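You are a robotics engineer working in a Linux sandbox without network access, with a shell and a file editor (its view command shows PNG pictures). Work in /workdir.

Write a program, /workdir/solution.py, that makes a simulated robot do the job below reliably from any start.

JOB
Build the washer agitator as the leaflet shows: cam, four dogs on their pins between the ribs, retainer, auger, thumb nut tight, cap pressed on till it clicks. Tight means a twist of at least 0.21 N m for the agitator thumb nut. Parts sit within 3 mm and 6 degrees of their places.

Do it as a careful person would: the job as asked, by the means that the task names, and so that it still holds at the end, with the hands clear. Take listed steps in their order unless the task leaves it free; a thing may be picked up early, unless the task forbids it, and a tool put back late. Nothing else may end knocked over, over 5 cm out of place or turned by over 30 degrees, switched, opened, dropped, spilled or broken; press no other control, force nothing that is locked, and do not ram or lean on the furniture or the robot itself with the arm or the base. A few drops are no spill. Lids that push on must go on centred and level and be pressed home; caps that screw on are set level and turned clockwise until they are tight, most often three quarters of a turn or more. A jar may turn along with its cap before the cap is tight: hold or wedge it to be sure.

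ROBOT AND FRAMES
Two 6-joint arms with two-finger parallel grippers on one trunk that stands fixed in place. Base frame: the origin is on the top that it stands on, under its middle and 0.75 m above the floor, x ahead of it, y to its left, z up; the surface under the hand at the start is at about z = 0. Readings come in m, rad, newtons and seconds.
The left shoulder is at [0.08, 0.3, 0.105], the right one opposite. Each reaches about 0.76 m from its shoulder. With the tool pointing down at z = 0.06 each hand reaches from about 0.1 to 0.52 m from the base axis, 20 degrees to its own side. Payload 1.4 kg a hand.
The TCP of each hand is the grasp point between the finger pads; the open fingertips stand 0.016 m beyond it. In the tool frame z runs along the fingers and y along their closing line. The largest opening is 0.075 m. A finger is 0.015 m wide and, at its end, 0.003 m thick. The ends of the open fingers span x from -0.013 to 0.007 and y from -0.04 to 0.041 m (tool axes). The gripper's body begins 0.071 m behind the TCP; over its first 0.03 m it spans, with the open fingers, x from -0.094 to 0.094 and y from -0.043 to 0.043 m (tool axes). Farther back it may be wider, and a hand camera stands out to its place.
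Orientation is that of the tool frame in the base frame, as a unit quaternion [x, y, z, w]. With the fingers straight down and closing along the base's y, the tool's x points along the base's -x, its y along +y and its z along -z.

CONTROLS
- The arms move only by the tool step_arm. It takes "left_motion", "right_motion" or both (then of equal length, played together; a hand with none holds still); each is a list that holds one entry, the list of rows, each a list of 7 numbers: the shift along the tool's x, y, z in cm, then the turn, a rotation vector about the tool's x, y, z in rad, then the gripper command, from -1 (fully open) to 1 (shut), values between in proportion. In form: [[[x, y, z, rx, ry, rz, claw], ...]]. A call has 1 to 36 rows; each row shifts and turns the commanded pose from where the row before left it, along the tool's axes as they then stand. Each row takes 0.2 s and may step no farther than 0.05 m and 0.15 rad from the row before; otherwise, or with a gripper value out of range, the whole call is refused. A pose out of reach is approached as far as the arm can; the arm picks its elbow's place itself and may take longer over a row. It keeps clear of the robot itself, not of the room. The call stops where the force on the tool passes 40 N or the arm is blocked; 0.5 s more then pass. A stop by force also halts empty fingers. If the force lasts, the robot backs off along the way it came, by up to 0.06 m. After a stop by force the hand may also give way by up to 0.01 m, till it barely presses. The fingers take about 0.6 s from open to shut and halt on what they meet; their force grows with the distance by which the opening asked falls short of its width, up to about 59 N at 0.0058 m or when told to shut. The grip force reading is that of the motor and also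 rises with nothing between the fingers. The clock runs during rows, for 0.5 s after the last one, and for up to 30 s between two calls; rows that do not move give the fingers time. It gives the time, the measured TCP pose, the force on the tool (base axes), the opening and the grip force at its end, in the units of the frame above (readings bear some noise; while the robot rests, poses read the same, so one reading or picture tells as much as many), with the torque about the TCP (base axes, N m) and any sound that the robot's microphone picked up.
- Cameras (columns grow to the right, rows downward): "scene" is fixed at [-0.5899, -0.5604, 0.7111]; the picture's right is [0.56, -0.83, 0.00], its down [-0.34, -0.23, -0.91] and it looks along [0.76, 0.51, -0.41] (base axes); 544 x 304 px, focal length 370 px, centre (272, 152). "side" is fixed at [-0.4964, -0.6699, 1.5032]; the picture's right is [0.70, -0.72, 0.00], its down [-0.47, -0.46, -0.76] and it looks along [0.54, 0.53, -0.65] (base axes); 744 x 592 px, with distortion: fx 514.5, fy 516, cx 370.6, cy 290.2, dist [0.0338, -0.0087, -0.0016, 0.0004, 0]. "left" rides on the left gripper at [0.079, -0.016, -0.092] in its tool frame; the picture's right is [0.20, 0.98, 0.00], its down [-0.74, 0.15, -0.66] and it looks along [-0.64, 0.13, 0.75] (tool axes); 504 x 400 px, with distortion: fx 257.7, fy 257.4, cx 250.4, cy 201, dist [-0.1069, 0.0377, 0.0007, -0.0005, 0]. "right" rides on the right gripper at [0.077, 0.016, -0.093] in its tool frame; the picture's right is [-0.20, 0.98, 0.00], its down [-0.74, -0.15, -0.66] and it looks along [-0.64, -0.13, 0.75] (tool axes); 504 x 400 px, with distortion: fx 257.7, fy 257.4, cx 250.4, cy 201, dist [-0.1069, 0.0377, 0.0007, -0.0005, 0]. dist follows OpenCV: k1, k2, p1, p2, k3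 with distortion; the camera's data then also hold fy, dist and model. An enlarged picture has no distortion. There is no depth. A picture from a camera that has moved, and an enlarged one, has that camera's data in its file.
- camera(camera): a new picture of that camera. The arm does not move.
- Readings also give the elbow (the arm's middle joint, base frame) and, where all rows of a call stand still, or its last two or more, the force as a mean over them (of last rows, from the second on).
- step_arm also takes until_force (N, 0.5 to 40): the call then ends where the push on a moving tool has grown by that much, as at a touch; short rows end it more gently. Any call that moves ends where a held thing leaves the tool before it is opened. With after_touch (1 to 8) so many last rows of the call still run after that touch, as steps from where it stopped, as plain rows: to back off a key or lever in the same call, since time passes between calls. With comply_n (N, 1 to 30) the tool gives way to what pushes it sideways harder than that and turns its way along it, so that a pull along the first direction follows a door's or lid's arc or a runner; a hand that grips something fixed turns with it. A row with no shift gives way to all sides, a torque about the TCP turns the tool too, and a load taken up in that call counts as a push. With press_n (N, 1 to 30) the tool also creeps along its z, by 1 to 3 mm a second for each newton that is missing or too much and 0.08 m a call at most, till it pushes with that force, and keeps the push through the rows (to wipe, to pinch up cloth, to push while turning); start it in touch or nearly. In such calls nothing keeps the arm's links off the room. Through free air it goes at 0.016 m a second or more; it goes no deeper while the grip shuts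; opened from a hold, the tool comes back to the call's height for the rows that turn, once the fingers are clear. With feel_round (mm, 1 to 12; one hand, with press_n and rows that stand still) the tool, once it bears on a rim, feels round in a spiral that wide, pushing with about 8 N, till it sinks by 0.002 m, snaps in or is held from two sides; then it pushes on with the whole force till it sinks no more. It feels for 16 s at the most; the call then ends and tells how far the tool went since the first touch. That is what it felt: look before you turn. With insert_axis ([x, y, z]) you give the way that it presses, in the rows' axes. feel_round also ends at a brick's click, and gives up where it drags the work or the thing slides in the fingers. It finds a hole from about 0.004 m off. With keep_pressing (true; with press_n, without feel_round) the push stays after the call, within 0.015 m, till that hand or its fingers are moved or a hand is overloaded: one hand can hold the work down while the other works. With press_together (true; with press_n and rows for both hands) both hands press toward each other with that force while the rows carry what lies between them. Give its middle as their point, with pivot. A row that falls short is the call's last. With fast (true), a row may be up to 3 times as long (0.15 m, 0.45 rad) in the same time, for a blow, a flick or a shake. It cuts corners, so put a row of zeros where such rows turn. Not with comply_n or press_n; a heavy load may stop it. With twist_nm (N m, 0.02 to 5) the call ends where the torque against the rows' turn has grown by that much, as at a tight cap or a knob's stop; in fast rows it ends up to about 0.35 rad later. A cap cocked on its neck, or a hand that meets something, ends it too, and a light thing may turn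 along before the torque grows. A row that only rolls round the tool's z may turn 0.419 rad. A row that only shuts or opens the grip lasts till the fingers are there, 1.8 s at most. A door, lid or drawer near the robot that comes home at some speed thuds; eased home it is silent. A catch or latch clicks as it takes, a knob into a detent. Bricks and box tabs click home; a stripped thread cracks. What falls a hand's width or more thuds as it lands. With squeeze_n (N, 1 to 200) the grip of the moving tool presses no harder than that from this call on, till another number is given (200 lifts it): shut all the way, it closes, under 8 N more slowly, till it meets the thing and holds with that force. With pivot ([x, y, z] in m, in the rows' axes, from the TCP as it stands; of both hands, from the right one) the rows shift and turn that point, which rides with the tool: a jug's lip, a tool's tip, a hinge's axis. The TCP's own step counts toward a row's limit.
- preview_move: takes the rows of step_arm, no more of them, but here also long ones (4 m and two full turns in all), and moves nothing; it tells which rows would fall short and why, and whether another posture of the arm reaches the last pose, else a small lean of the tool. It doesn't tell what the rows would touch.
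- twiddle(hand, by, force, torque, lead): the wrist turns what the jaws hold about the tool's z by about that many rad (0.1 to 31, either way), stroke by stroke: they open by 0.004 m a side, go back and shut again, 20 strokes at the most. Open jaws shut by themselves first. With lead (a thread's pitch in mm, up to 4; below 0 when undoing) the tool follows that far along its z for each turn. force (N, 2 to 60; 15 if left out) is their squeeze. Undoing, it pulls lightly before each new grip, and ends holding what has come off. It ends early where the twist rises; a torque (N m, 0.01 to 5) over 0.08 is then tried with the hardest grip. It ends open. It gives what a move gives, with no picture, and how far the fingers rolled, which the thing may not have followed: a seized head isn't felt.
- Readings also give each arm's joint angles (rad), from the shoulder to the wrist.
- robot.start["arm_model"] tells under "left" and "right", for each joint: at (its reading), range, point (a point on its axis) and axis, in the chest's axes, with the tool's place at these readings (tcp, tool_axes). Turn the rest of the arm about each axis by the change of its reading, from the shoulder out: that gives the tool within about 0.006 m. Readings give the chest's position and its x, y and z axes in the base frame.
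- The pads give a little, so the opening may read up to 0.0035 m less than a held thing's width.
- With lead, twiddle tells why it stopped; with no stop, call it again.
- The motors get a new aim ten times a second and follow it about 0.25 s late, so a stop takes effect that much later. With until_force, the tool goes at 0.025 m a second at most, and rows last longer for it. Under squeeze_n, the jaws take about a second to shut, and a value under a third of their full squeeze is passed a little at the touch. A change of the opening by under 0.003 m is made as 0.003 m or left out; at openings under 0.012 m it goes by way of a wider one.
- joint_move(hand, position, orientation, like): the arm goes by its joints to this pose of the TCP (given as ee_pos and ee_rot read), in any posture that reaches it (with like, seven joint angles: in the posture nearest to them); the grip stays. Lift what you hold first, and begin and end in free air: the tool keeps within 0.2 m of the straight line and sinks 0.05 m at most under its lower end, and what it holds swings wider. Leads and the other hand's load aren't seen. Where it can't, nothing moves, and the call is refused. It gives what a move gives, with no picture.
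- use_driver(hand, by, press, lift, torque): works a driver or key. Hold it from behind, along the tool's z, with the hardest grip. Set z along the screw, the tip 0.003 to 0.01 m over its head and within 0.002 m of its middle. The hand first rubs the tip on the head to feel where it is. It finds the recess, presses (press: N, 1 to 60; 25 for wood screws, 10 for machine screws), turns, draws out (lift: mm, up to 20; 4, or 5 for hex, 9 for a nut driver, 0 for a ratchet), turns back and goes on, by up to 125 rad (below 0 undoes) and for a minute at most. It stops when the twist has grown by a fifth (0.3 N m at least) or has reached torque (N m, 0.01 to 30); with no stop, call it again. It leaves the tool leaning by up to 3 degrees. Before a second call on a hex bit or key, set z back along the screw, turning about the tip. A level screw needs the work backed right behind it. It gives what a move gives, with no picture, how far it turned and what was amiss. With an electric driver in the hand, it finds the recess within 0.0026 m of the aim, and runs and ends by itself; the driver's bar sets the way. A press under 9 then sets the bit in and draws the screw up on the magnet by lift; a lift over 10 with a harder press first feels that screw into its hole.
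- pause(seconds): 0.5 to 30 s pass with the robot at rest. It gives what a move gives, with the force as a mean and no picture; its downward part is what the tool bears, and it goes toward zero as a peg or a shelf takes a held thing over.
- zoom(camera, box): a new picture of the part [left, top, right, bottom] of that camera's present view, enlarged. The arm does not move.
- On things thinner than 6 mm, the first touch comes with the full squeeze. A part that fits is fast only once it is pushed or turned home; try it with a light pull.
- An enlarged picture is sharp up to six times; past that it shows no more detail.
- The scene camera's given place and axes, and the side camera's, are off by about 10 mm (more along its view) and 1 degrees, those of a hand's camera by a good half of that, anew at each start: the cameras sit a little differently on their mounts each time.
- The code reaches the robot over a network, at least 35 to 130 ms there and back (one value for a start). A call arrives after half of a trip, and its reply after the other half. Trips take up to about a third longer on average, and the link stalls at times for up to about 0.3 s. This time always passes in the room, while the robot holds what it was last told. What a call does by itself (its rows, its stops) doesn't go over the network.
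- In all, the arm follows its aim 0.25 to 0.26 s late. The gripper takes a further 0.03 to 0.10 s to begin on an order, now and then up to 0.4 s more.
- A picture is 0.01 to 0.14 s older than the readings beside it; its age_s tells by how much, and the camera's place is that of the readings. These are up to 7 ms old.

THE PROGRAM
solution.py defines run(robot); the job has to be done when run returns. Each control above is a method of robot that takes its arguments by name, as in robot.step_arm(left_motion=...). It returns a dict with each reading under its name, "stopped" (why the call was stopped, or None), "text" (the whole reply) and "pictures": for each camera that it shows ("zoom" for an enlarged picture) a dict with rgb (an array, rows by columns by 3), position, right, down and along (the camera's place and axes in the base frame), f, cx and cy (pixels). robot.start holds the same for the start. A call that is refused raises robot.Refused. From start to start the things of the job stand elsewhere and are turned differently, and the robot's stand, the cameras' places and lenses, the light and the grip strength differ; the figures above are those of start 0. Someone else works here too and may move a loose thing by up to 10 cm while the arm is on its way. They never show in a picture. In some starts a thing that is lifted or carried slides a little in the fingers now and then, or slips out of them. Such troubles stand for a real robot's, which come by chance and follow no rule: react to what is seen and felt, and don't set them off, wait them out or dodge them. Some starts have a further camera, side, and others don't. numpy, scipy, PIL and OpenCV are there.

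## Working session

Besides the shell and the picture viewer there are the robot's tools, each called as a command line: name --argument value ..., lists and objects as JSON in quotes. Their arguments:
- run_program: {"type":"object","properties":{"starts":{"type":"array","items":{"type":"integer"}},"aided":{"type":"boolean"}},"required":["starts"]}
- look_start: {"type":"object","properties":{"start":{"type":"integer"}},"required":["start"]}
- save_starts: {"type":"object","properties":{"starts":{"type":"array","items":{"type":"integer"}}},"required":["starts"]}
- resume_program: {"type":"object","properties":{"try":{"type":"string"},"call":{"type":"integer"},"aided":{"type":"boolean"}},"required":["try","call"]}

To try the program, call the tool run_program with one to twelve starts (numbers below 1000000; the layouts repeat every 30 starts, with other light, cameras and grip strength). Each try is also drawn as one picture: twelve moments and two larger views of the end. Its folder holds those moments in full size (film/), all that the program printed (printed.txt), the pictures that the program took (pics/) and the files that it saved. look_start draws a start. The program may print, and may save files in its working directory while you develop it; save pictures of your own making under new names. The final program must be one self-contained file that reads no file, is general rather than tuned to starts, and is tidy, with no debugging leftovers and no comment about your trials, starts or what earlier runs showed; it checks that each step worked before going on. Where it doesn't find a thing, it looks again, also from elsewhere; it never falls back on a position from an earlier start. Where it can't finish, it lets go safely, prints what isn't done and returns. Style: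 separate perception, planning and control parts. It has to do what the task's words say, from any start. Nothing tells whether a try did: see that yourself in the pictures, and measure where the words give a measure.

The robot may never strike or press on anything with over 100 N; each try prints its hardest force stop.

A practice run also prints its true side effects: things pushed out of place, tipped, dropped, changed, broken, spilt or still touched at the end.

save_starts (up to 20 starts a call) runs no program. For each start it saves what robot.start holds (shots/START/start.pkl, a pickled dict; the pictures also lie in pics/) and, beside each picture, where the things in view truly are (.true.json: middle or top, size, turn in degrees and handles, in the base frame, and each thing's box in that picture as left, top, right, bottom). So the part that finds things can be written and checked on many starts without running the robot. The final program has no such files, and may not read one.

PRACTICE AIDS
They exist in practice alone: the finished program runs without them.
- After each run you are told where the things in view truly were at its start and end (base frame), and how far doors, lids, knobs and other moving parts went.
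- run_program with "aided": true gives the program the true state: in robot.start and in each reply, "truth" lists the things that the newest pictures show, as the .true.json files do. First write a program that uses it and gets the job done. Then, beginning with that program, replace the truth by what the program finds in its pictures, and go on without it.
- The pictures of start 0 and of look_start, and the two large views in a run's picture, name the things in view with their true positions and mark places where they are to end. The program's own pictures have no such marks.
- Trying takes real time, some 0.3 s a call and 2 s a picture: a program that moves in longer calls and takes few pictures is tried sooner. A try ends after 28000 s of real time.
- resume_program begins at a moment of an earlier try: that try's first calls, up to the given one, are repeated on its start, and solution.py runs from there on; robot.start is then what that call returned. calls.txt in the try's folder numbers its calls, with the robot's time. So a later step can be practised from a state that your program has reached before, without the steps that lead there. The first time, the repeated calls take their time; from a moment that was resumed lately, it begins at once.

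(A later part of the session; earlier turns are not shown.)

```bash
cd /workdir && cat src/70_skills.py
```

```text
# ======================================================================================
# Skills of one arm
# ======================================================================================

BOARD = 8 * MM  # the height of the parts boards' floors
ROUGH = np.r_[[15 * MM] * 3, [4 * DEG] * 2, 10 * DEG]  # doubts about poses: before the arm is calibrated,
STANDING = np.r_[5 * MM, 5 * MM, 3 * MM, 0.6 * DEG, 0.6 * DEG, 10 * DEG]  # of a thing that stands upright,
HELD = np.r_[3 * MM, 1 * MM, 3 * MM, 2 * DEG, 5 * DEG, 5 * DEG]  # and of one in the fingers, in the tool's axes
SQUEEZE = 25  # N
FIRM_SQUEEZE = 45
STROKE = 110 * DEG  # of the hand on the nut
SNUG = 0.15  # N m of twist that end a stroke
TIGHT = 0.32  # N m of twist beyond what the idle joints read
FINGERTIPS = 16 * MM * UP


def extent(kind):
    """The middle of a kind's shape and the radius of a ball round it."""
    points = skin(kind)
    middle = (points.min(0) + points.max(0)) / 2
    return middle, norm(points - middle).max()


class Worker:
    """Looks for things, takes them, turns them and fits them together with one arm."""

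    def __init__(self, arm, scene):
        self.arm, self.scene = arm, scene
        self.planner = Planner(arm.model, arm.mount)
        self.side = 1 if arm.hand == "left" else -1
        self.vacated = None  # the last pose on the table that a thing was taken from

    # ---- getting about

    def obstacles(self, *spared):
        anywhere = [(0, 0, 1, 0, skin(thing.kind)[:, 2].max() + BOARD / 2) for thing in self.scene.sought]
        return np.vstack([cylinders(self.scene.things(*spared)), *anywhere])

    def body(self):
        return self.planner.body(self.arm.opening, self.arm.load)

    def facing(self, point, heading=0.0):
        """A level frame at a point, turned by heading from the way that the arm reaches for it."""
        return frame(point, (self.arm.model.azimuth(point) + heading) * UP)

    def travel(self, goal):
        path = self.planner.route(self.arm.joints, goal, self.body(), self.obstacles())
        self.arm.drive(path, 0.12 if self.arm.load else 0.18)

    def rise(self, least=HOVER):
        """Goes straight up by least, and on till the hand is clear of everything or can go no higher."""
        heights = np.arange(0, 0.16, 0.005)
        poses = np.array([raised(self.arm.tool, height) for height in heights])
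        reached = max(1, np.sum(np.minimum.accumulate(self.arm.model.solve(poses)[1]) > -0.01))
        clear = (heights > least - MM) & (clearance(poses, self.body(), self.obstacles()) > 10 * MM)
        self.arm.glide(poses[np.r_[clear[:reached - 1], True].argmax()])

    def park(self):
        goal = hand_frame((0.27, 0.36 * self.side, 0.2), 0, 14 * DEG)
        if norm(self.arm.miss(goal, np.zeros(3))[:3]) > 15 * MM:
            self.travel(goal)

    def go_to_see(self, point, distances):
        for pose in self.planner.viewpoints(point, distances, self.body(), self.obstacles())[:4]:
            try:
                path = self.planner.route(self.arm.joints, pose, self.body(), self.obstacles())
            except Setback:
                continue
            self.arm.drive(path, 0.18)
            return True
        return False

    # ---- looking

    def close_up(self, thing, border=8 * MM):
        middle, radius = extent(thing.kind)
        return self.arm.look(apply(thing.pose, middle), radius + border)

    def sight(self, thing, spread=STANDING, reach=8 * MM):
        """Measures a thing anew where it is thought to be; gives the fit, or None if it is not there."""
        view = self.close_up(thing, reach).behind(self.scene.things(thing) + ([self.held()] if self.arm.load else []))
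        sway = 40 if thing.kind is CAM else 8 if thing.kind.period else 0
        turns = [angle * DEG * UP for angle in range(-sway, sway + 1, 8)]
        fit = track(view, thing.kind.shape, levelled(thing.pose), spread, reach, turns)
        if fit.score < GOOD_FIT:
            return None
        thing.move_to(fit.pose)
        return fit

    def confirm(self, thing, reach=8 * MM):
        """Measures a thing anew that has to be there."""
        if not self.sight(thing, reach=reach):
            if thing in self.scene.standing:
                self.scene.lose(thing)
            raise Setback(f"the {thing.kind.name} is not where it was")

    def is_new(self, thing):
        """Whether a thing stands apart from all known ones."""
        middle = apply(thing.pose, extent(thing.kind)[0])
        return all(norm(middle[:2] - (x, y)) > radius + 4 * MM for x, y, radius, _, _ in cylinders(self.scene.things()))

    def search(self, wanted, spread=STANDING, floors=(0, BOARD)):
        """Looks over this arm's side of the table, the likeliest place first, till these things are found."""
        likeliest = np.r_[wanted[0].pose[:2, 3], 0]
        places = grid((0.17, 0.28, 0.39), self.side * np.array((-0.05, 0.1, 0.25, 0.4, 0.55)), (0,))
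        for place in [likeliest, *sorted(places, key=lambda place: norm(place - likeliest))]:
            if wanted and self.go_to_see(place, (0.26, 0.3, 0.34, 0.38)):
                view = self.arm.look()
                for kind in KINDS:
                    self.pick_out(view, [thing for thing in wanted if thing.kind is kind], spread, floors)
                wanted = [thing for thing in wanted if thing in self.scene.sought]

    def pick_out(self, view, wanted, spread, floors):
        """Finds what a view shows of some sought things of one kind."""
        for fit in detect(view.behind(self.scene.things()), wanted[0].kind, floors, spread) if wanted else ():
            seen = Thing(wanted[0].kind, fit.pose) if wanted else None
            if seen and self.is_new(seen) and self.sight(seen, spread):
                self.scene.find(wanted.pop(), seen.pose)

    def calibrate(self, kind, floor):
        """Learns the errors of the joints from views of one thing in very different postures."""
        arm, scene, postures = self.arm, self.scene, []
        thing, = [thing for thing in scene.sought + scene.standing if thing.kind is kind]
        landmark = Thing(kind, thing.pose)
        for _ in range(14):
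            if thing in scene.sought:
                self.search([thing], ROUGH, floor + np.arange(-20, 21, 8) * MM)
                if thing in scene.sought:
                    raise Setback(f"the {kind.name} was not found")
                landmark = Thing(kind, thing.pose)
            elif len(postures) == 7:
                return
            elif postures:
                middle, radius = extent(kind)
                poses = self.planner.viewpoints(apply(thing.pose, middle), 0.14 + radius + np.array((0, 0.04, 0.08)),
                                                self.body(), self.obstacles())
                joints = arm.model.solve(poses)[0]
                novelty = norm((joints[:, None] - np.array(postures)) * (2, 1, 1, 2, 2, 0.7)).min(1)
                self.travel(poses[novelty.argmax()])
            fit = self.sight(thing, ROUGH, 25 * MM if len(postures) < 3 else 12 * MM)
            if fit is None:
                scene.lose(thing)
                continue
            postures.append(arm.joints)
            axes = np.kron(np.eye(2), arm.tool[:3, :3])
            landmark.pose = frame((*fit.pose[:2, 3], floor), yaw_of(fit.pose) * UP)
            arm.model.learn(arm.joints, arm.read_pose,
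                            Fit(inverse(arm.tool) @ fit.pose, fit.score, axes.T @ fit.information @ axes), landmark)
            thing.move_to(landmark.pose)
        raise Setback(f"the {arm.hand} arm could not be calibrated")

    # ---- taking and putting down

    def held(self):
        """The thing in the fingers, as it is posed in the room."""
        return Thing(self.arm.load.kind, self.arm.tool @ self.arm.load.pose)

    def sight_load(self):
        """Measures anew how the load sits in the fingers."""
        load = self.arm.load
        view = self.close_up(self.held()).behind(self.scene.things()).seen_from(self.arm.tool)
        fit = track(view, load.kind.shape, load.pose, HELD, 6 * MM, [(0, angle * DEG, 0) for angle in (0, -8, 8)])
        if fit.score < GOOD_FIT:
            raise Setback(f"the {load.kind.name} is not in the fingers as it should be")
        load.pose = fit.pose

    def close_on(self, goal, width, squeeze=SQUEEZE):
        """Goes down to a pose and shuts the fingers on a thing of this width."""
        arm = self.arm
        if arm.tool[2, 3] > goal[2, 3] + 20 * MM:
            arm.glide(raised(goal, 15 * MM))
            arm.settle(raised(goal, 15 * MM), within=1.5 * MM)
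            arm.glide(goal)
        arm.settle(goal, within=1 * MM)
        arm.shut(squeeze)
        if not width - 4 * MM < arm.opening < width + 2 * MM:
            raise Setback(f"the fingers stand {arm.opening / MM:.0f} mm apart, not {width / MM:.0f} mm")

    def take(self, thing, goals, lift):
        """Picks a thing up in such a way that it can be had at one of the goals and lift over it."""
        arm = self.arm
        for _ in range(3):
            _, grasp, turn = self.planner.transfer(thing, goals, lift, self.obstacles(thing))
            if grasp is None:
                raise Setback(f"no grasp suits the {thing.kind.name}")
            planned = thing.pose = thing.pose @ turn
            arm.open(grasp.width + GAPE)
            self.travel(raised(planned @ grasp.tool, HOVER))
            self.confirm(thing, reach=18 * MM)
            if apart(thing.pose, planned) < 8 * MM:
                break
        self.close_on(levelled(thing.pose) @ grasp.tool, grasp.width)
        self.scene.standing.remove(thing)
        if thing.pose[2, 3] < 2 * BOARD:
            self.vacated = levelled(thing.pose)
        arm.load = Thing(thing.kind, inverse(arm.tool) @ thing.pose)
        arm.load.pose[1, 3] = inverse(grasp.tool)[1, 3]
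        self.rise()
        self.sight_load()

    def best_goal(self, goals, lift):
        """The index of the pose for the load that suits the hand best."""
        tools = goals @ inverse(self.arm.load.pose)
        merit = self.planner.merit(tools, self.planner.body(self.arm.opening + RELEASE), self.obstacles(), lift, least=0)
        if merit.max() == -np.inf:
            raise Setback(f"the {self.arm.load.kind.name} cannot be brought to its place as it is held")
        return merit.argmax()

    def release(self):
        """Takes the load as standing where it is; gives it."""
        thing, self.arm.load = self.held(), None
        self.scene.standing.append(thing)
        return thing

    def let_go(self):
        self.arm.relax()
        self.arm.open(self.arm.opening + RELEASE)
        self.rise()

    def put_down(self, goals):
        arm = self.arm
        goal = goals[self.best_goal(goals, HOVER)]
        self.travel(raised(goal, HOVER) @ inverse(arm.load.pose))
        self.sight_load()
        tool = goal @ inverse(arm.load.pose)
        arm.glide(raised(tool, 8 * MM))
        arm.settle(raised(tool, 8 * MM), arm.load.pose[:3, 3], 2 * MM)
        arm.lower(tool, arm.load.pose[:3, 3])
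        thing = self.release()
        self.let_go()
        self.confirm(thing)
        return thing

    def recover(self):
        """Gets the hand empty and into free air."""
        arm = self.arm
        arm.relax()
        if arm.load and arm.opening < 5 * MM:
            self.scene.lose(self.release())
        if not arm.load:
            arm.open(max(arm.opening + RELEASE, 30 * MM) if arm.claw == 1 else arm.opening)
        self.rise(HOVER if arm.tool[2, 3] < 0.05 else 0)
        if arm.load:
            self.put_down(self.vacated @ ANY_TURN)

    # ---- assembling

    def thread_on(self, guide, seats, fitting):
        """Lowers the load onto one of these seats, given in the guide's frame; gives that seat."""
        arm = self.arm
        seat = seats[self.best_goal(levelled(guide.pose) @ seats, fitting.clear)]

        def tool_at(height):
            return raised(levelled(guide.pose) @ seat, height) @ inverse(arm.load.pose)

        def hover(height, within):
            if abs(arm.miss(tool_at(height), arm.load.pose[:3, 3])[2]) > 3 * MM:
                arm.glide(tool_at(height))
            arm.settle(tool_at(height), arm.load.pose[:3, 3], within)

        self.travel(tool_at(fitting.clear))
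        self.sight_load()
        self.best_goal(levelled(guide.pose) @ seat[None], fitting.clear)
        hover(fitting.clear, 1.5 * MM)
        for height in [*fitting.looks, *[fitting.looks[-1]] * 2]:
            hover(height, 1.5 * MM)
            if height != fitting.clear:
                self.sight_load()
            self.confirm(guide, reach=12 * MM)
            if height == fitting.looks[-1]:
                hover(fitting.mouth + 3 * MM, 0.7 * MM)
                if arm.insert(tool_at(0), arm.load.pose[:3, 3]) < SEATED:
                    return seat
        raise Setback(f"the {arm.load.kind.name} does not go down onto its seat")

    def check_seat(self, part, guide, seat):
        """Makes sure by sight that a part lies in its seat."""
        self.confirm(part)
        placed = part.pose
        self.sight(guide)
        miss = offset(placed, levelled(guide.pose) @ seat)
        aside = norm(np.cross(miss[:3], unit(placed[:3, 3] - (self.arm.tool @ self.arm.mount)[:3, 3])))
        if aside > 2 * MM or norm(miss[:3]) > 5 * MM or part.kind is DOG and abs(miss[5]) > 4.5 * DEG:
            raise Setback(f"the {part.kind.name} does not lie in its seat")

    def grip_to_turn(self, thing, grasp, heading, squeeze=SQUEEZE):
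        """Grips a round thing on the shaft; the fingers may be round it already."""
        goal = self.facing(thing.pose[:3, 3], heading) @ grasp.tool
        if norm(self.arm.miss(goal, np.zeros(3))[:3]) > 15 * MM:
            self.arm.open(grasp.width + GAPE)
            self.travel(raised(goal, 25 * MM))
        self.confirm(thing)
        self.close_on(self.facing(thing.pose[:3, 3], heading) @ grasp.tool, grasp.width, squeeze)

    def turn_cam(self, cam, angle):
        self.grip_to_turn(cam, HUB_GRASP, -angle / 2)
        self.arm.swing(cam.pose[:3, 3], angle)
        cam.move_to(cam.pose @ spin(angle))
        self.let_go()
        self.confirm(cam)

    def start_thread(self):
        """Gives the nut in the fingers its first turn, and tries with a light pull that the thread has taken."""
        arm, load = self.arm, self.arm.load
        nut = self.release()
        arm.swing(nut.pose[:3, 3], -STROKE)
        arm.relax()
        height = arm.tool[2, 3]
        arm.shift_aim(np.r_[8 * MM * UP, 0, 0, 0])
        if arm.tool[2, 3] > height + 4.5 * MM:
            self.scene.standing.remove(nut)
            arm.load = load
            raise Setback("the nut's thread has not taken")
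        return nut

    def screw_home(self, nut):
        """Turns the nut clockwise, stroke by stroke, till the twist shows it to be tight."""
        arm, (grasp,), idle = self.arm, NUT.grasps, [0.1]
        for _ in range(40):
            self.grip_to_turn(nut, grasp, STROKE / 2, FIRM_SQUEEZE)
            centre, start = nut.pose[:3, 3], arm.tool
            if not arm.swing(centre, -STROKE, 1.5 * MM, twist_nm=SNUG):
                idle.append(arm.reading("torque")[2])
            else:
                for _ in range(8):
                    arm.swing(centre, -2 * DEG)
                    if arm.reading("torque")[2] > max(np.median(idle), 0.1) + TIGHT:
                        self.let_go()
                        return
            arm.open(grasp.width + RELEASE)
            arm.relax()
            arm.swing(centre, offset(start, arm.tool)[5])
        raise Setback("the nut does not get tight")

    def press_home(self, cap):
        """Pushes on the middle of the cap with the shut fingertips, harder and harder, till it clicks."""
        arm = self.arm

        def tool_at(height):
            top = self.facing(cap.pose[:3, 3] + (skin(CAP)[:, 2].max() + height) * UP)
            return top @ hand_frame((0, 0, 0), 0, 12 * DEG) @ frame(-FINGERTIPS)

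        arm.shut(SQUEEZE)
        self.travel(tool_at(12 * MM))
        self.confirm(cap)
        arm.settle(tool_at(6 * MM), FINGERTIPS, 1 * MM)
        arm.lower(tool_at(0), FINGERTIPS)
        for force in (10, 14, 18, 22, 26, 30, 30):
            arm.push_down(force)
            if self.has_clicked():
                break
        arm.relax()
        arm.glide(tool_at(15 * MM))
        if not self.has_clicked():
            raise Setback("the cap has not clicked")

    def has_clicked(self):
        return "snap" in self.arm.link.sounds or "click" in self.arm.link.sounds
```

```bash
cd /workdir && cat src/80_job.py && cat src/25_kinds.py && cat dev/hooks.py
```

```text
# ======================================================================================
# The job
# ======================================================================================

TABLE = ((0, 360), (0, 0.2), (0.6, 2))  # its colour
ATTEMPTS = 6


class Job:
    def __init__(self, robot):
        self.link, self.scene = Link(robot), Scene()
        self.left, self.right = (Worker(Arm(self.link, hand), self.scene) for hand in ("left", "right"))
        self.busy = self.right  # the other arm is parked
        self.middle_view = None
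        self.steps = [("find the base", self.prepare_right),
                      ("find the parts", self.prepare_left),
                      ("fit the cam", lambda: self.fit(CAM)),
                      *((f"fit dog {number + 1}", self.fit_dog) for number in range(DOG.count)),
                      ("fit the retainer", lambda: self.fit(RETAINER)),
                      ("fit the auger", lambda: self.fit(AUGER)),
                      ("start the thumb nut", self.start_nut),
                      ("tighten the thumb nut", self.tighten_nut),
                      ("set the cap on", self.set_cap_on),
                      ("press the cap home", self.press_cap),
                      ("take the hands away", self.clear_hands)]

    def run(self):
        while self.steps and self.attempt(*self.steps[0]):
            del self.steps[0]
        if self.steps:
            self.withdraw()
            print("Not done:", "; ".join(name for name, _ in self.steps))
        else:
            print("The agitator is built.")

    def attempt(self, name, step):
        for number in range(ATTEMPTS):
            try:
                if number:
                    self.busy.recover()
                if self.middle_view:
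                    self.take_stock(doubt_base=number > 0)
                step()
                return True
            except Setback as setback:
                print(f"Trying to {name}: {setback}.")
        return False

    def withdraw(self):
        for action in (self.busy.recover, self.clear_hands):
            try:
                action()
            except Setback as setback:
                print(f"Withdrawing: {setback}.")

    def use(self, worker):
        if worker is not self.busy:
            self.busy.park()
            self.busy = worker
        return worker

    def clear_hands(self):
        self.busy.park()

    # ---- knowing where things are

    def prepare_right(self):
        for worker in (self.right, self.left):
            shoulder = worker.arm.model.points[0]
            place = shoulder + 0.24 * unit((worker.arm.tool[:3, 3] - shoulder) * (1, 1, 0))
            worker.arm.glide(hand_frame((*place[:2], 0.205), worker.arm.model.azimuth(place), 16 * DEG), 0.12)
        self.right.calibrate(BASE, 0)
        self.right.search([thing for thing in self.scene.sought if thing.pose[1, 3] < 0])

    def prepare_left(self):
        self.use(self.left).calibrate(CAM, BOARD)
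        self.take_stock()
        if not self.use(self.left).go_to_see(np.array((0.23, 0.05, 0)), (0.3, 0.34, 0.38)):
            raise Setback("the middle of the table cannot be seen")
        self.middle_view = self.left.arm.look()

    def take_stock(self, doubt_base=False):
        """Finds what is sought, first with the nearer arm and then with either."""
        for base in self.scene.loose(BASE) if doubt_base else ():
            if self.use(self.right).go_to_see(base.pose[:3, 3] + 0.05 * UP, (0.24, 0.28, 0.32)):
                if not self.right.sight(base, reach=20 * MM):
                    self.scene.lose(base)
                    self.right.rise(0)
        for either in (False, True):
            for worker in (self.left, self.right):
                wanted = [thing for thing in self.scene.sought if either or thing.pose[1, 3] * worker.side > 0]
                if wanted:
                    self.use(worker).search(wanted)
        if self.scene.sought:
            raise Setback(f"the {self.scene.sought[0].kind.name} is nowhere to be seen")

    # ---- getting a part into the right hand

    def free_spot(self):
        """A bare place on the table, in easy reach of both hands."""
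        spots = grid(np.arange(0.15, 0.37, 0.01), np.arange(-0.04, 0.13, 0.01), (0,))
        merit = -np.maximum(*(norm(spots[:, :2] - worker.arm.model.points[0, :2]) for worker in (self.left, self.right)))
        merit += np.minimum(clearance(np.array([frame(spot) for spot in spots]), np.array([10 * MM * UP]),
                                      cylinders(self.scene.things())), 0.08) * 3
        for radius in (15, 30, 45, 55):
            bare = self.middle_view.share_of_colour(TABLE, spots[:, None] + ring(radius * MM, 0, 24))
            merit -= 2 * (1 - bare)
        return spots[merit.argmax()]

    def ease(self, part, goals, lift, spared):
        """How well the right hand can take a part and bring it to one of the goals."""
        return self.right.planner.transfer(part, goals, lift, self.right.obstacles(spared))[0]

    def fetch(self, kind, goals, lift):
        """The right hand takes a part; if it is beyond its reach, the left sets it down between them first."""
        part = min(self.scene.loose(kind), key=lambda thing: apart(thing.pose, goals[0]))
        if part.pose[1, 3] > 0.13 or part.pose[1, 3] > -0.1 and self.ease(part, goals, lift, part) == -np.inf:
            poses = frame(self.free_spot()) @ ANY_TURN
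            if kind is DOG:
                ease = np.array([self.ease(Thing(kind, pose), goals, lift, part) for pose in poses])
                poses = poses[ease >= ease.max() - 0.25]
            self.use(self.left).take(part, poses, HOVER)
            part = self.left.put_down(poses)
        self.use(self.right).take(part, goals, lift)

    # ---- the steps

    def bring(self, kind, seats):
        """Lowers a part onto one of these seats and keeps hold of it; gives its guide and the seat."""
        fitting = FITTINGS[kind]
        guide, = self.scene.fitted(fitting.guide)
        self.fetch(kind, levelled(guide.pose) @ seats, fitting.clear)
        return guide, self.right.thread_on(guide, seats, fitting)

    def fit(self, kind, seats=None):
        guide, seat = self.bring(kind, FITTINGS[kind].seats if seats is None else seats)
        part = self.right.release()
        self.right.let_go()
        self.right.check_seat(part, guide, seat)
        self.scene.join(part, guide)
        part.move_to(frame((levelled(guide.pose) @ seat)[:3, 3], yaw_of(part.pose) * UP))

    def fit_dog(self):
        """Fits a dog to a free pin, first turning the cam if none of those suits the hand."""
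        (cam,), planner = self.scene.fitted(CAM), self.right.planner
        free = np.array([seat for seat in DOG_SEATS
                         if all(apart(cam.pose @ seat, dog.pose) > 15 * MM for dog in cam.riders)])
        obstacles = self.right.obstacles(*cam.with_riders(), *self.scene.loose(DOG))

        def merit(angle):
            goals = levelled(cam.pose) @ spin(angle) @ free
            return max(planner.merit(goals @ grasp.tool, planner.body(grasp.width + RELEASE), obstacles,
                                     FITTINGS[DOG].clear).max() for grasp in DOG.grasps) - 0.4 * (angle != 0)

        angle = max(np.arange(-90, 91, 30) * DEG, key=merit)
        if angle:
            self.use(self.right).turn_cam(cam, angle)
        self.fit(DOG, free)

    def start_nut(self):
        auger, = self.scene.fitted(AUGER)
        yaw = yaw_of(self.right.facing(auger.pose[:3, 3], STROKE / 2)) - yaw_of(auger.pose)
        self.bring(NUT, FITTINGS[NUT].seats[:1] @ spin(yaw))
        nut = self.right.start_thread()
        self.scene.join(nut, auger)
        self.right.let_go()

    def tighten_nut(self):
        (auger,), (nut,) = self.scene.fitted(AUGER), self.scene.fitted(NUT)
        self.use(self.right).screw_home(nut)
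        self.right.check_seat(nut, auger, frame(NUT_SEAT * UP))

    def set_cap_on(self):
        self.link.sounds = ""
        self.fit(CAP)

    def press_cap(self):
        (auger,), (cap,) = self.scene.fitted(AUGER), self.scene.fitted(CAP)
        self.use(self.right).press_home(cap)
        self.right.check_seat(cap, auger, FITTINGS[CAP].seats[0])


def run(robot):
    Job(robot).run()
# ======================================================================================
# The parts
# ======================================================================================

Grasp = namedtuple("Grasp", "tool width")  # the tool's pose in the part's frame, and the width between the pads


@dataclass(eq=False)
class Kind:
    name: str
    shape: list  # pieces; the first is the round body, with its origin at the middle of its foot
    colour: tuple  # ranges of hue, saturation and value, the table being white
    patch: tuple  # radius and height (mm) of a ring on its upper side that has this colour
    bulk: list  # cylinders that enclose it: x, y, radius, bottom, top (mm)
    period: int = 0  # degrees of turn after which it looks the same; 0 when round
    grasps: list = ()
    count: int = 1


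def grasps(width, tip, pitches, headings=(0,), x=0):
    """Grasps from above whose fingertips end tip mm over the part's foot."""
    return [Grasp(frame((x * MM, 0, tip * MM)) @ hand_frame((0, 0, 0), heading * DEG, pitch * DEG)
                  @ frame(-(16 + 5.5 * np.tan(abs(pitch) * DEG)) * MM * UP), width * MM)
            for heading in headings for pitch in pitches]


def stack(*tiers):
    """Coaxial cylinders from the foot up, each given by its radius and top."""
    return [(0, 0, radius, 0, top) for radius, top in tiers]


BASE = Kind("base", base_shape(), ((185, 240), (0.1, 0.6), (0.2, 0.85)), (80, 23),
            stack((100, 34), (92, 45), (72, 56), (49, 72), (5, 151)), 90)
CAM = Kind("cam", cam_shape(), ((38, 62), (0.45, 1), (0.6, 2)), (38, 6),
           stack((43, 6), (11, 36)) + [(x, y, 2.6, 6, z) for x, y, z in np.vstack(
               by_each_pin([(0, 0, 15), (12.5, -7.9, 4), (12.5, 7.9, 4)]))],
           90, grasps(22, 21, (0, 10, 17, 24), range(0, 90, 15)))
DOG = Kind("dog", dog_shape(), ((205, 232), (0.5, 1), (0.45, 2)), (5.2, 14),
           [(0, 0, 7, 0, 14), (8, 0, 6.5, 0, 14), (15, 0, 6, 0, 14)], 360,
           grasps(26.8, 4, (0, 10), (90, 270), x=6.6), count=4)
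RETAINER = Kind("retainer", retainer_shape(), ((0, 360), (0, 0.2), (0.35, 0.85)), (31, 3),
                stack((41, 3), (16, 17)), 0, grasps(32, 5.5, (0, 10, 17, 24)))
AUGER = Kind("auger", auger_shape(), ((0, 360), (0, 0.15), (0.8, 2)), (14, 84),
             stack((61, 42), (49, 50), (38, 60), (26, 84)), 360,
             grasps(52, 65, (20, 27, 34, 41), range(0, 360, 20)))
NUT = Kind("thumb nut", nut_shape(), ((0, 360), (0, 0.45), (0, 0.36)), (7, 15),
           stack((14, 15)), 0, grasps(28, 4.5, (17,)))
CAP = Kind("cap", cap_shape(), ((168, 200), (0.4, 1), (0.3, 1.2)), (15, 31),
           stack((26.5, 31)), 0, grasps(52.5, 14, (0, 10, 17, 24)))
KINDS = [BASE, AUGER, CAM, RETAINER, CAP, DOG, NUT]  # in the order of their size

ANY_TURN = np.array([spin(angle * DEG) for angle in range(0, 360, 15)])
HUB_GRASP, = grasps(22, 25, (0,))  # to turn the cam with the dogs on it
NUT_SEAT = 84 * MM  # over the auger's foot, when screwed home


class Fitting:
    """How a part goes onto its guide, in heights over its seat (mm).

    At clear it passes over the guide, at looks it is sighted together with it, at mouth the close fit begins.
    """

    def __init__(self, guide, seats, clear, looks, mouth):
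        self.guide, self.seats = guide, seats
        self.clear, self.looks, self.mouth = clear * MM, np.array(looks) * MM, mouth * MM


FITTINGS = {
    CAM: Fitting(BASE, raised(ANY_TURN, 72 * MM), 93, (93, 83), 79),
    DOG: Fitting(CAM, DOG_SEATS, 30, (30, 20), 15.5),
    RETAINER: Fitting(CAM, raised(ANY_TURN, 21.5 * MM), 72, (72, 25), 14.5),
    AUGER: Fitting(BASE, raised(ANY_TURN, 58 * MM), 107, (45,), 20),
    NUT: Fitting(AUGER, raised(ANY_TURN, NUT_SEAT + 6 * MM), 18, (18, 8), 3.5),
    CAP: Fitting(AUGER, raised(ANY_TURN, 77 * MM), 37, (37, 14), 7),
}


@dataclass(eq=False)
class Thing:
    kind: Kind
    pose: np.ndarray
    riders: list = field(default_factory=list)  # the parts that are fitted onto it

    def move_to(self, pose):
        for rider in self.riders:
            rider.move_to(levelled(pose) @ inverse(levelled(self.pose)) @ rider.pose)
        self.pose = pose

    def with_riders(self):
        return [self] + [thing for rider in self.riders for thing in rider.with_riders()]


class Scene:
    """The things outside the hands. Of one that is sought, the pose only tells where to begin looking."""

    def __init__(self):
        sides = {BASE: -0.14, AUGER: -0.44, CAP: -0.44, NUT: -0.44, CAM: 0.27, RETAINER: 0.27, DOG: 0.27}
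        self.sought = [Thing(kind, frame((0.28, sides[kind], 0))) for kind in KINDS for _ in range(kind.count)]
        self.standing = []

    def things(self, *spared):
        return [thing for root in self.standing for thing in root.with_riders() if thing not in spared]

    def loose(self, kind):
        return [thing for thing in self.standing if thing.kind is kind]

    def fitted(self, kind):
        return [thing for base in self.loose(BASE) for thing in base.with_riders() if thing.kind is kind]

    def lose(self, thing):
        self.standing.remove(thing)
        self.sought.append(thing)

    def find(self, thing, pose):
        thing.move_to(pose)
        self.sought.remove(thing)
        self.standing.append(thing)

    def join(self, part, guide):
        self.standing.remove(part)
        guide.riders.append(part)


"""dev-only instrumentation: logs fits, saves overlays and state"""
import sys,pickle,time,os,traceback,builtins,io
import main
from main import *
np.set_printoptions(suppress=True,linewidth=200,precision=1)
N=[0];CALLS=[0];TRUTH=[];JOB=[None]
_out=[None]
def log(*a):
    if _out[0] is None:_out[0]=open('log.txt','a',buffering=1)
    builtins.print(*a,file=_out[0])
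def say(*a):log('!! c%d'%CALLS[0],*a);builtins.print('c%d'%CALLS[0],*a)
main.print=say
def all_kinds():return [k for k in vars(main).values() if isinstance(k,Kind)]+list(getattr(main,'POSTURES',[]))
def name_of(shape):
    for k in all_kinds():
        if shape[0] is k.shape[0]:return k.name
    return 'fingers'
class Pk(pickle.Pickler):
    def persistent_id(s,o):
        if isinstance(o,Kind):return ('kind',o.name)
        if isinstance(o,list) and o and isinstance(o[0],Lathe):
            for k in all_kinds():
                if o is k.shape:return ('shape',k.name)
        if JOB[0] is not None and o is JOB[0].link.robot:return ('robot','')
class Un(pickle.Unpickler):
    robot=None
    def persistent_load(s,p):
        if p[0]=='robot':return s.robot
        k={k.name:k for k in all_kinds()}[p[1]];return k if p[0]=='kind' else k.shape
def slim(view):
    v=copy.copy(view);v.rgb=cv2.imencode('.webp',(view.rgb*255).round().clip(0,255).astype(np.uint8),[cv2.IMWRITE_WEBP_QUALITY,101])[1];v.lab=None
    for key in('edge_field','colours'):v.__dict__.pop(key,None)
    return v
def fat(v):
    v.rgb=cv2.imdecode(v.rgb,1).astype(np.float32)/255;v.lab=cv2.cvtColor(v.rgb,cv2.COLOR_RGB2Lab);return v
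def overlay(view,items):
    im=(np.clip(view.rgb,0,1)*255).astype(np.uint8).copy()
    for shape,pose,col in items:
        P,_=view.outline(shape,pose,6)
        for u in view.pixels(apply(pose,P)):cv2.circle(im,tuple(np.round(u*16).astype(int)),12,col,-1,cv2.LINE_AA,4)
    return im
def ps(T):return '(%.1f %.1f %.1f y%.1f t%.1f)'%(*T[:3,3]*1e3,yaw_of(T)/DEG,tilt_of(T)/DEG)
def keep(view,n,items,text,data):
    N[0]+=1;os.makedirs('fits',exist_ok=True);im=overlay(view,items)
    cv2.putText(im,'%d %s'%(N[0],text),(4,390),0,.6,(255,0,255),2);cv2.imwrite('fits/%03d.jpg'%N[0],im[...,::-1])
    with open('fits/%03d.pkl'%N[0],'wb') as f:Pk(f).dump((slim(view),n,*data))
_track=main.track
def track_(view,shape,expected,*a,**k):
    t=time.process_time();f=_track(view,shape,expected,*a,**k);n=name_of(shape);d=offset(f.pose,expected);t=time.process_time()-t
    keep(view,n,[(shape,f.pose,(255,0,0))],'%s %.2f'%(n,f.score),(expected,a,k,f))
    log('  #%d c%d %s %s %.2f'%(N[0],CALLS[0],sys._getframe(1).f_code.co_name,n,f.score),ps(f.pose),'d',d[:3]*1e3,d[3:]/DEG,'%.1fs'%t)
    return f
main.track=track=track_
_detect=main.detect
def detect_(view,kind,*a,**k):
    t=time.process_time();fs=_detect(view,kind,*a,**k);t=time.process_time()-t
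    keep(view,kind.name,[(kind.shape,f.pose,(255,0,0)) for f in fs],'detect '+kind.name,(None,a,k,fs))
    log('  #%d c%d detect %s'%(N[0],CALLS[0],kind.name),*['%.2f %s'%(f.score,ps(f.pose)) for f in fs],'%.1fs'%t);return fs
main.detect=detect=detect_
def load_fit(run,i):
    v,n,expected,a,k,f=Un(open('%s/fits/%03d.pkl'%(run,i),'rb')).load()
    return fat(v),{k.name:k for k in all_kinds()}.get(n),expected,a,k,f
_call=Link.call
def call_(self,control,**k):
    CALLS[0]+=1;r=_call(self,control,**k)
    if r.get('stopped'):log('  c%d STOP'%CALLS[0],r['stopped'])
    if r.get('heard'):log('  c%d HEARD'%CALLS[0],r['heard'])
    for line in r.get('text','').split('\n'):
        if control=='step_arm' and not line.startswith(('left','right','time_s','chest','truth','stops so far','heard','stopped')):log('  c%d TEXT'%CALLS[0],line[:300])
    if r.get('truth'):
        TRUTH[:]=r['truth']
        with open('truth.txt','a') as f:builtins.print('c%d'%CALLS[0],truths(),file=f)
    return r
def truths(near=None):
    return '; '.join('%s %s y%s t%s'%(t['name'].replace('agitator ',''),(np.array(t['centre'])*1e3).round().astype(int),t.get('yaw'),t.get('tilt')) for t in TRUTH
        if ('agitator' in t['name'] or 'retainer' in t['name']) and 'leaflet' not in t['name'] and (near is None or norm(np.array(t['centre'][:2])-near[:2])<.06))
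Link.call=call_
def after(cls,name,fn):
    old=getattr(cls,name)
    def new(self,*a,**k):
        c=CALLS[0];r=old(self,*a,**k);s=fn(self,r,*a,**k)
        if s:log('   c%d-%d %s'%(c+1,CALLS[0],name),*s)
        return r
    setattr(cls,name,new)
lag=lambda a:offset(a.read_pose,a.aim)
after(Arm,'drive',lambda a,r,path,speed:(norm(lag(a)[:3])>.009 or norm(lag(a)[3:])>.04) and('SHORT',a.hand,lag(a)*1e3,a.joints/DEG,path[-1]/DEG))
after(Arm,'shut',lambda a,r,*x:('%.1f mm %.0f N'%(a.opening*1e3,a.reading('gripper_force')),))
after(Arm,'settle',lambda a,r,goal,point=np.zeros(3),within=.0007:within<.0011 and(a.miss(goal,point)*1e3,'lag',lag(a)[:3]*1e3))
after(Arm,'lower',lambda a,r,goal,point,**k:(a.miss(goal,point)*1e3,'lag',lag(a)[:3]*1e3,'F',a.reading('force')))
after(Arm,'wiggle',lambda a,r,radius:(radius*1e3,ps(a.tool),'F',a.reading('force')))
after(Arm,'swing',lambda a,r,c,angle,*x,**k:angle<0 and('%.0f'%(angle/DEG),r,ps(a.tool),'F',a.reading('force'),'T',a.reading('torque')*100,'op %.1f'%(a.opening*1e3)))
after(Arm,'push_down',lambda a,r,f:(f,ps(a.tool),'F',a.reading('force')))
after(Worker,'calibrate',lambda w,r,*x:(w.arm.model.errors[:6]/DEG,w.arm.model.errors[6:9]*1e3,w.arm.model.errors[9:]/DEG))
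after(Worker,'check_seat',lambda w,r,part,guide,seat:(offset(part.pose,levelled(guide.pose)@seat)*(1e3,1e3,1e3,1/DEG,1/DEG,1/DEG),truths(part.pose[:3,3])))
after(Worker,'start_thread',lambda w,r:(ps(w.arm.tool),w.arm.reading('force')))
after(Job,'free_spot',lambda j,r,*x:(r*1e3,))
def save(job,tag):
    d=dict(vars(job));d['steps']=len(job.steps)
    if d.get('middle_view'):d['middle_view']=slim(d['middle_view'])
    r=job.link.readings;job.link.readings={k:v for k,v in r.items() if k not in('pictures','truth')}
    with open('state_%s.pkl'%tag,'wb') as f:Pk(f).dump((d,CALLS[0],N[0]))
    job.link.readings=r
def restore(robot,path):
    u=Un(open(path,'rb'));u.robot=robot;d,CALLS[0],N[0]=u.load()
    job=Job.__new__(Job);W,A,L=main.Worker,main.Arm,main.Link;main.Worker=main.Arm=main.Link=lambda *a:None
    try:job.__init__(robot)
    finally:main.Worker,main.Arm,main.Link=W,A,L
    d['steps']=job.steps[-d['steps']:]
    if d.get('middle_view'):fat(d['middle_view'])
    vars(job).update(d);JOB[0]=job;return job
def offline(path):return restore(None,path)
_attempt=Job.attempt
def attempt_(job,name,step):
    JOB[0]=job;log('== c%d %s t=%.0f cpu=%.0f'%(CALLS[0],name,job.link.readings['time_s'],time.process_time()));save(job,'c%d'%CALLS[0]);return _attempt(job,name,step)
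Job.attempt=attempt_
_recover=Worker.recover
def recover_(w):
    save(JOB[0],'r%d'%CALLS[0]);log('== c%d recover'%CALLS[0],w.arm.hand,'opening %.1f'%(w.arm.opening*1e3));return _recover(w)
Worker.recover=recover_
```

```bash
cd /workdir && cat src/10_geometry.py src/30_vision.py
```

```text
"""Builds the washer agitator: cam, four dogs, retainer, auger, thumb nut and cap.

The hand cameras find the parts by fitting edge models to their pictures. Each arm first
calibrates its camera on its own fingers, and its joints on a part seen from several sides.
The left hand brings what the right cannot reach to a free spot; the right hand assembles.
"""
import copy
import heapq
import itertools
from collections import namedtuple
from dataclasses import dataclass, field
from functools import cached_property

import cv2
import numpy as np
from scipy.ndimage import gaussian_filter1d
from scipy.optimize import least_squares
from scipy.spatial import ConvexHull
from scipy.spatial.transform import Rotation

MM = 1e-3
DEG = np.pi / 180
UP = np.array([0.0, 0.0, 1.0])


class Setback(Exception):
    """A step did not work out; it may be tried again."""


# ======================================================================================
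# Geometry: poses are 4 x 4 matrices, alone or in stacks
# ======================================================================================

inverse = np.linalg.inv


def frame(position=(0, 0, 0), turn=(0, 0, 0)):
    pose = np.eye(4)
    pose[:3, :3] = Rotation.from_rotvec(turn).as_matrix()
    pose[:3, 3] = position
    return pose


def spin(angle):
    return frame(turn=angle * UP)


def hand_frame(position, heading, pitch):
    """The tool pointing down, its camera looking along heading, its fingers leaning that way by pitch."""
    return frame(position) @ spin(heading) @ frame(turn=(0, np.pi - pitch, 0))


def apply(pose, points):
    return np.asarray(points) @ np.swapaxes(pose[..., :3, :3], -1, -2) + (
        pose[:3, 3] if pose.ndim == 2 else pose[:, None, :3, 3])


def raised(pose, height):
    return frame(height * UP) @ pose


def nudge(pose, step):
    """Shifts a pose by step[:3] and turns it about its own origin by step[3:], in the outer axes."""
    moved = frame(turn=step[3:]) @ pose
    moved[:3, 3] = pose[:3, 3] + step[:3]
    return moved


def offset(pose, origin):
    """The step that nudges origin to pose."""
    turn = pose[..., :3, :3] @ np.swapaxes(origin[..., :3, :3], -1, -2)
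    return np.concatenate([pose[..., :3, 3] - origin[..., :3, 3], Rotation.from_matrix(turn).as_rotvec()], -1)


def norm(vectors):
    return np.linalg.norm(vectors, axis=-1)


def unit(vectors):
    return vectors / np.maximum(norm(vectors), 1e-12)[..., None]


def apart(a, b):
    """The level distance between two poses."""
    return norm(a[:2, 3] - b[:2, 3])


def yaw_of(pose):
    return np.arctan2(pose[1, 0], pose[0, 0])


def tilt_of(pose):
    return np.arccos(np.clip(pose[2, 2], -1, 1))


def levelled(pose):
    return frame(pose[:3, 3], yaw_of(pose) * UP)


def ring(radius, height, count):
    angles = np.arange(count) * 2 * np.pi / count
    return np.c_[radius * np.cos(angles), radius * np.sin(angles), np.full(count, height)]


def grid(*axes):
    return np.array(list(itertools.product(*axes)), float)


# ======================================================================================
# Perception: fitting shapes to pictures
# ======================================================================================

Fit = namedtuple("Fit", "pose score information")
GOOD_FIT = 0.45


class View:
    """An undistorted picture, its camera's pose, and covers: (shape, pose) of what may hide things."""

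    def __init__(self, picture, camera, covers=()):
        self.camera, self.covers = camera, list(covers)
        self.focal = picture["f"]
        self.centre = np.array([picture["cx"], picture["cy"]]) - 0.5
        self.rgb = np.asarray(picture["rgb"], np.float32) / 255
        if "dist" in picture:
            given, wanted = (np.array([[self.focal, 0, self.centre[0]], [0, fy, self.centre[1]], [0, 0, 1]])
                             for fy in (picture["fy"], self.focal))
            self.rgb = cv2.undistort(self.rgb, given, np.array(picture["dist"], float), None, wanted)
        self.lab = cv2.cvtColor(self.rgb, cv2.COLOR_RGB2Lab)
        self.size = np.array(self.rgb.shape[1::-1])

    def seen_from(self, origin):
        """The same view, with all poses given in another frame."""
        view = copy.copy(self)
        view.camera = inverse(origin) @ self.camera
        view.covers = [(shape, inverse(origin) @ pose) for shape, pose in self.covers]
        return view

    def behind(self, things):
        """The same view, in which these things hide what lies behind them."""
        view = copy.copy(self)
        view.covers = self.covers + [(thing.kind.shape, thing.pose) for thing in things]
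        return view

    def local(self, points):
        return (points - self.camera[:3, 3]) @ self.camera[:3, :3]

    def pixels(self, points):
        local = self.local(points)
        return self.focal * local[..., :2] / np.maximum(local[..., 2:], MM) + self.centre

    def pixel_size(self, point):
        return max(self.local(point)[2], 0.02) / self.focal

    def read(self, image, pixels):
        pixels = pixels.astype(np.float32)
        return np.concatenate([cv2.remap(image, rows, None, cv2.INTER_LINEAR)
                               for rows in np.array_split(pixels, 1 + len(pixels) // 30000)])

    def shows(self, points, own=()):
        pixels = self.pixels(points)
        shown = np.all((pixels > 4) & (pixels < self.size - 5), 1)
        for shape, pose in [*own, *self.covers]:
            back = inverse(pose)
            for piece in shape:
                shown[shown] = ~piece.hides(apply(back, points[shown]), apply(back, self.camera[:3, 3]))
        return shown

    def outline(self, shape, pose, gap=4):
        """The shape's visible edge points, gap pixels apart, and their directions, in its own frame."""
        eye = apply(inverse(pose), self.camera[:3, 3])
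        edges = [piece.edges(eye, gap * self.pixel_size(pose[:3, 3])) for piece in shape]
        points, along = (np.vstack(part) for part in zip(*edges))
        shown = self.shows(apply(pose, points), [(shape, pose)])
        return points[shown], along[shown]

    def normals(self, pose, points, along):
        ahead = self.pixels(apply(pose, points + 0.1 * MM * along)) - self.pixels(apply(pose, points))
        return unit(ahead)[:, ::-1] * (1, -1)

    @cached_property
    def edge_field(self):
        """Edge strength (up to 1) times the cosine and sine of twice the edge's angle."""
        smooth = cv2.GaussianBlur(self.lab, (0, 0), 1.2)
        gx, gy = cv2.Sobel(smooth, -1, 1, 0) / 8, cv2.Sobel(smooth, -1, 0, 1) / 8
        xx, yy, xy = (gx * gx).sum(2), (gy * gy).sum(2), (gx * gy).sum(2)
        return cv2.GaussianBlur(np.dstack([xx - yy, 2 * xy]) / (xx + yy + 1.5)[..., None], (0, 0), 0.8)

    @cached_property
    def colours(self):
        """Hue, saturation and value, with the table as white."""
        palest = self.rgb.min(2)
        low, high = np.percentile(palest, (80, 92))
        white = self.rgb[(palest >= low) & (palest <= high)].mean(0)
        return cv2.cvtColor(self.rgb / white, cv2.COLOR_RGB2HSV)

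    def share_of_colour(self, colour, points):
        """For each row of points, the share that shows this colour."""
        low, high = np.array(colour, np.float32).T
        return self.read(cv2.inRange(self.colours, low, high), self.pixels(points)).mean(1) / 255

    def nearest_edges(self, pixels, normals, tolerance):
        """For each pixel: how far along its normal the likeliest edge lies, and that edge's strength."""
        reach = int(np.ceil(2.5 * tolerance + 1))
        line = pixels[:, None] + np.arange(-reach - 3, reach + 4)[:, None] * normals[:, None]
        line = np.clip(line, 2, self.size - 3)
        aside = 1.5 * normals[:, None, ::-1] * (1, -1)
        profile = sum(self.read(self.lab, line + k * aside) for k in (-1, 0, 1)) / 3
        slope = norm(gaussian_filter1d(profile, max(0.8, tolerance / 6), axis=1, order=1))
        before, here, after = slope[:, 2:-4], slope[:, 3:-3], slope[:, 4:-2]
        peak = (here > before) & (here >= after)
        distance = np.arange(-reach, reach + 1) + peak * (before - after) / np.minimum(
            2 * (before - 2 * here + after), -1e-6)
        strength = peak * here ** 2 / (here ** 2 + 1.5 ** 2)
        best = np.arange(len(pixels)), (strength * np.exp(-0.5 * (distance / tolerance) ** 2)).argmax(1)
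        return distance[best], strength[best]


def shape_size(shape):
    return norm(shape[0].edges(UP, 5 * MM)[0]).max()


def agreement(view, shape, pose, shifts):
    """How well the picture's edges follow the shape's, for each shift of its pose."""
    points, along = view.outline(shape, pose)
    if len(points) < 12:
        return np.zeros(len(shifts))
    some = slice(None, None, 1 + len(points) // 300)
    nx, ny = view.normals(pose, points[some], along[some]).T
    field = view.read(view.edge_field, view.pixels(apply(pose, points[some]) + shifts[:, None]))
    return (field * np.c_[nx * nx - ny * ny, 2 * nx * ny]).sum(2).mean(1)


def refine(view, shape, pose, spread, expected=None):
    """Draws a pose onto the picture's edges. spread is the doubt about the expected pose, per axis."""
    expected = pose if expected is None else expected
    prior = np.diag(np.asarray(spread, float) ** -2)
    wide = np.clip(min(spread[3:]) * shape_size(shape) / view.pixel_size(pose[:3, 3]), 4, 10)
    for tolerances in ((wide, 0.7 * wide, 0.5 * wide), (3, 2, 1.5), (1, 1)):
        points, along = view.outline(shape, pose)
        if len(points) < 15:
            return Fit(pose, 0.0, np.zeros((6, 6)))
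        for tolerance in tolerances:
            placed, normals = apply(pose, points), view.normals(pose, points, along)
            distance, strength = view.nearest_edges(view.pixels(placed), normals, tolerance)
            local = view.local(placed)
            rate = np.c_[normals, -(normals * local[:, :2]).sum(1) / local[:, 2]] * view.focal / local[:, 2:]
            rate = rate @ view.camera[:3, :3].T
            jacobian = np.c_[rate, np.cross(placed - pose[:3, 3], rate)]
            step = np.zeros(6)
            for _ in range(4):
                weight = strength / (1 + (2 * (distance - jacobian @ step) / tolerance) ** 2) ** 2 / tolerance ** 2
                information = jacobian.T @ (weight[:, None] * jacobian) / 3
                step = np.linalg.solve(information + prior,
                                       jacobian.T @ (weight * distance) / 3 - prior @ offset(pose, expected))
            pose = nudge(pose, step)
    return Fit(pose, float(np.mean(strength * (np.abs(distance - jacobian @ step) < 1.2))), information)


def track(view, shape, expected, spread, reach, turns=((0, 0, 0),)):
    """Fits a shape that lies within reach of the expected place, in one of these turns or near it."""
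    pixel = view.pixel_size(expected[:3, 3])
    sight = unit(expected[:3, 3] - view.camera[:3, 3])
    steps = np.arange(-int(reach / pixel / 2.5), int(reach / pixel / 2.5) + 1) * 2.5 * pixel
    across = grid(steps, steps) @ view.camera[:3, :2].T
    depths = np.arange(-int(reach / 0.005) - 1, int(reach / 0.005) + 2) * 0.005
    shifts = np.vstack([across + depth * sight for depth in depths])
    starts = []
    for turn in turns:
        pose = nudge(expected, np.r_[0, 0, 0, turn])
        scores = agreement(view, shape, pose, shifts)
        starts.append((scores.max(), frame(shifts[scores.argmax()]) @ pose))
    starts.sort(key=lambda start: -start[0])
    return max((refine(view, shape, pose, spread, expected) for _, pose in starts[:2]), key=lambda fit: fit.score)


def best_yaw(view, kind, pose):
    """The pose spun about its axis to where the kind's details show."""
    if not kind.period:
        return pose
    poses = [pose @ spin(angle * DEG) for angle in np.linspace(0, kind.period, 18 + kind.period // 20, False)]
    shifts = grid((-1, 0, 1), (-1, 0, 1), (0,)) * view.pixel_size(pose[:3, 3])
    return max(poses, key=lambda spun: agreement(view, kind.shape, spun, shifts).max())


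def detect(view, kind, floors, spread):
    """All upright things of a kind that stand on one of these heights, the best fit first."""
    radius, height = np.array(kind.patch) * MM
    spacing = 1.5 * MM if radius < 10 * MM else 2 * MM
    tile = grid(*[np.arange(-18 * MM, 18 * MM, spacing)] * 2, floors)
    patch = ring(radius, height, 8)
    corners = grid(np.arange(0.07, 0.56, 0.036), np.arange(-0.7, 0.7, 0.036), (0,))
    candidates = []
    for corner in corners[view.shows(corners + height * UP) & (unit(view.camera[:3, 3] - corners)[:, 2] > 0.55)]:
        shifts = tile[view.share_of_colour(kind.colour, (corner + tile)[:, None] + patch) > 0.6]
        if len(shifts):
            scores = agreement(view, kind.shape[:1], frame(corner), shifts)
            candidates.append((scores.max(), frame(corner + shifts[scores.argmax()])))
    fits = []
    for score, pose in sorted(candidates, key=lambda candidate: -candidate[0])[:2 + 2 * kind.count]:
        if score > 0.25 and all(apart(pose, fit.pose) > 22 * MM for fit in fits):
            body = refine(view, kind.shape[:1], pose, spread)
            fit = refine(view, kind.shape, best_yaw(view, kind, body.pose), spread)
            if fit.score > GOOD_FIT and view.shows(apply(fit.pose, patch)).mean() > 0.7:
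                fits.append(fit)
    return sorted(fits, key=lambda fit: -fit.score)[:kind.count]


def camera_mount(pictures, nominal):
    """The camera's pose on the tool, from the outline of the open fingers in its pictures."""
    fingers = [Wire(corners) for corners in both_fingers(FINGER_OUTLINE, FULL_OPENING)]
    fits = [track(View(picture, nominal), fingers, np.eye(4), [6 * MM] * 3 + [0.5 * DEG] * 3, 21 * MM)
            for picture in pictures]
    steps = [offset(fit.pose, np.eye(4)) for fit in fits if fit.score > 0.8 * max(other.score for other in fits)]
    return inverse(nudge(np.eye(4), np.median(steps, 0))) @ nominal
```

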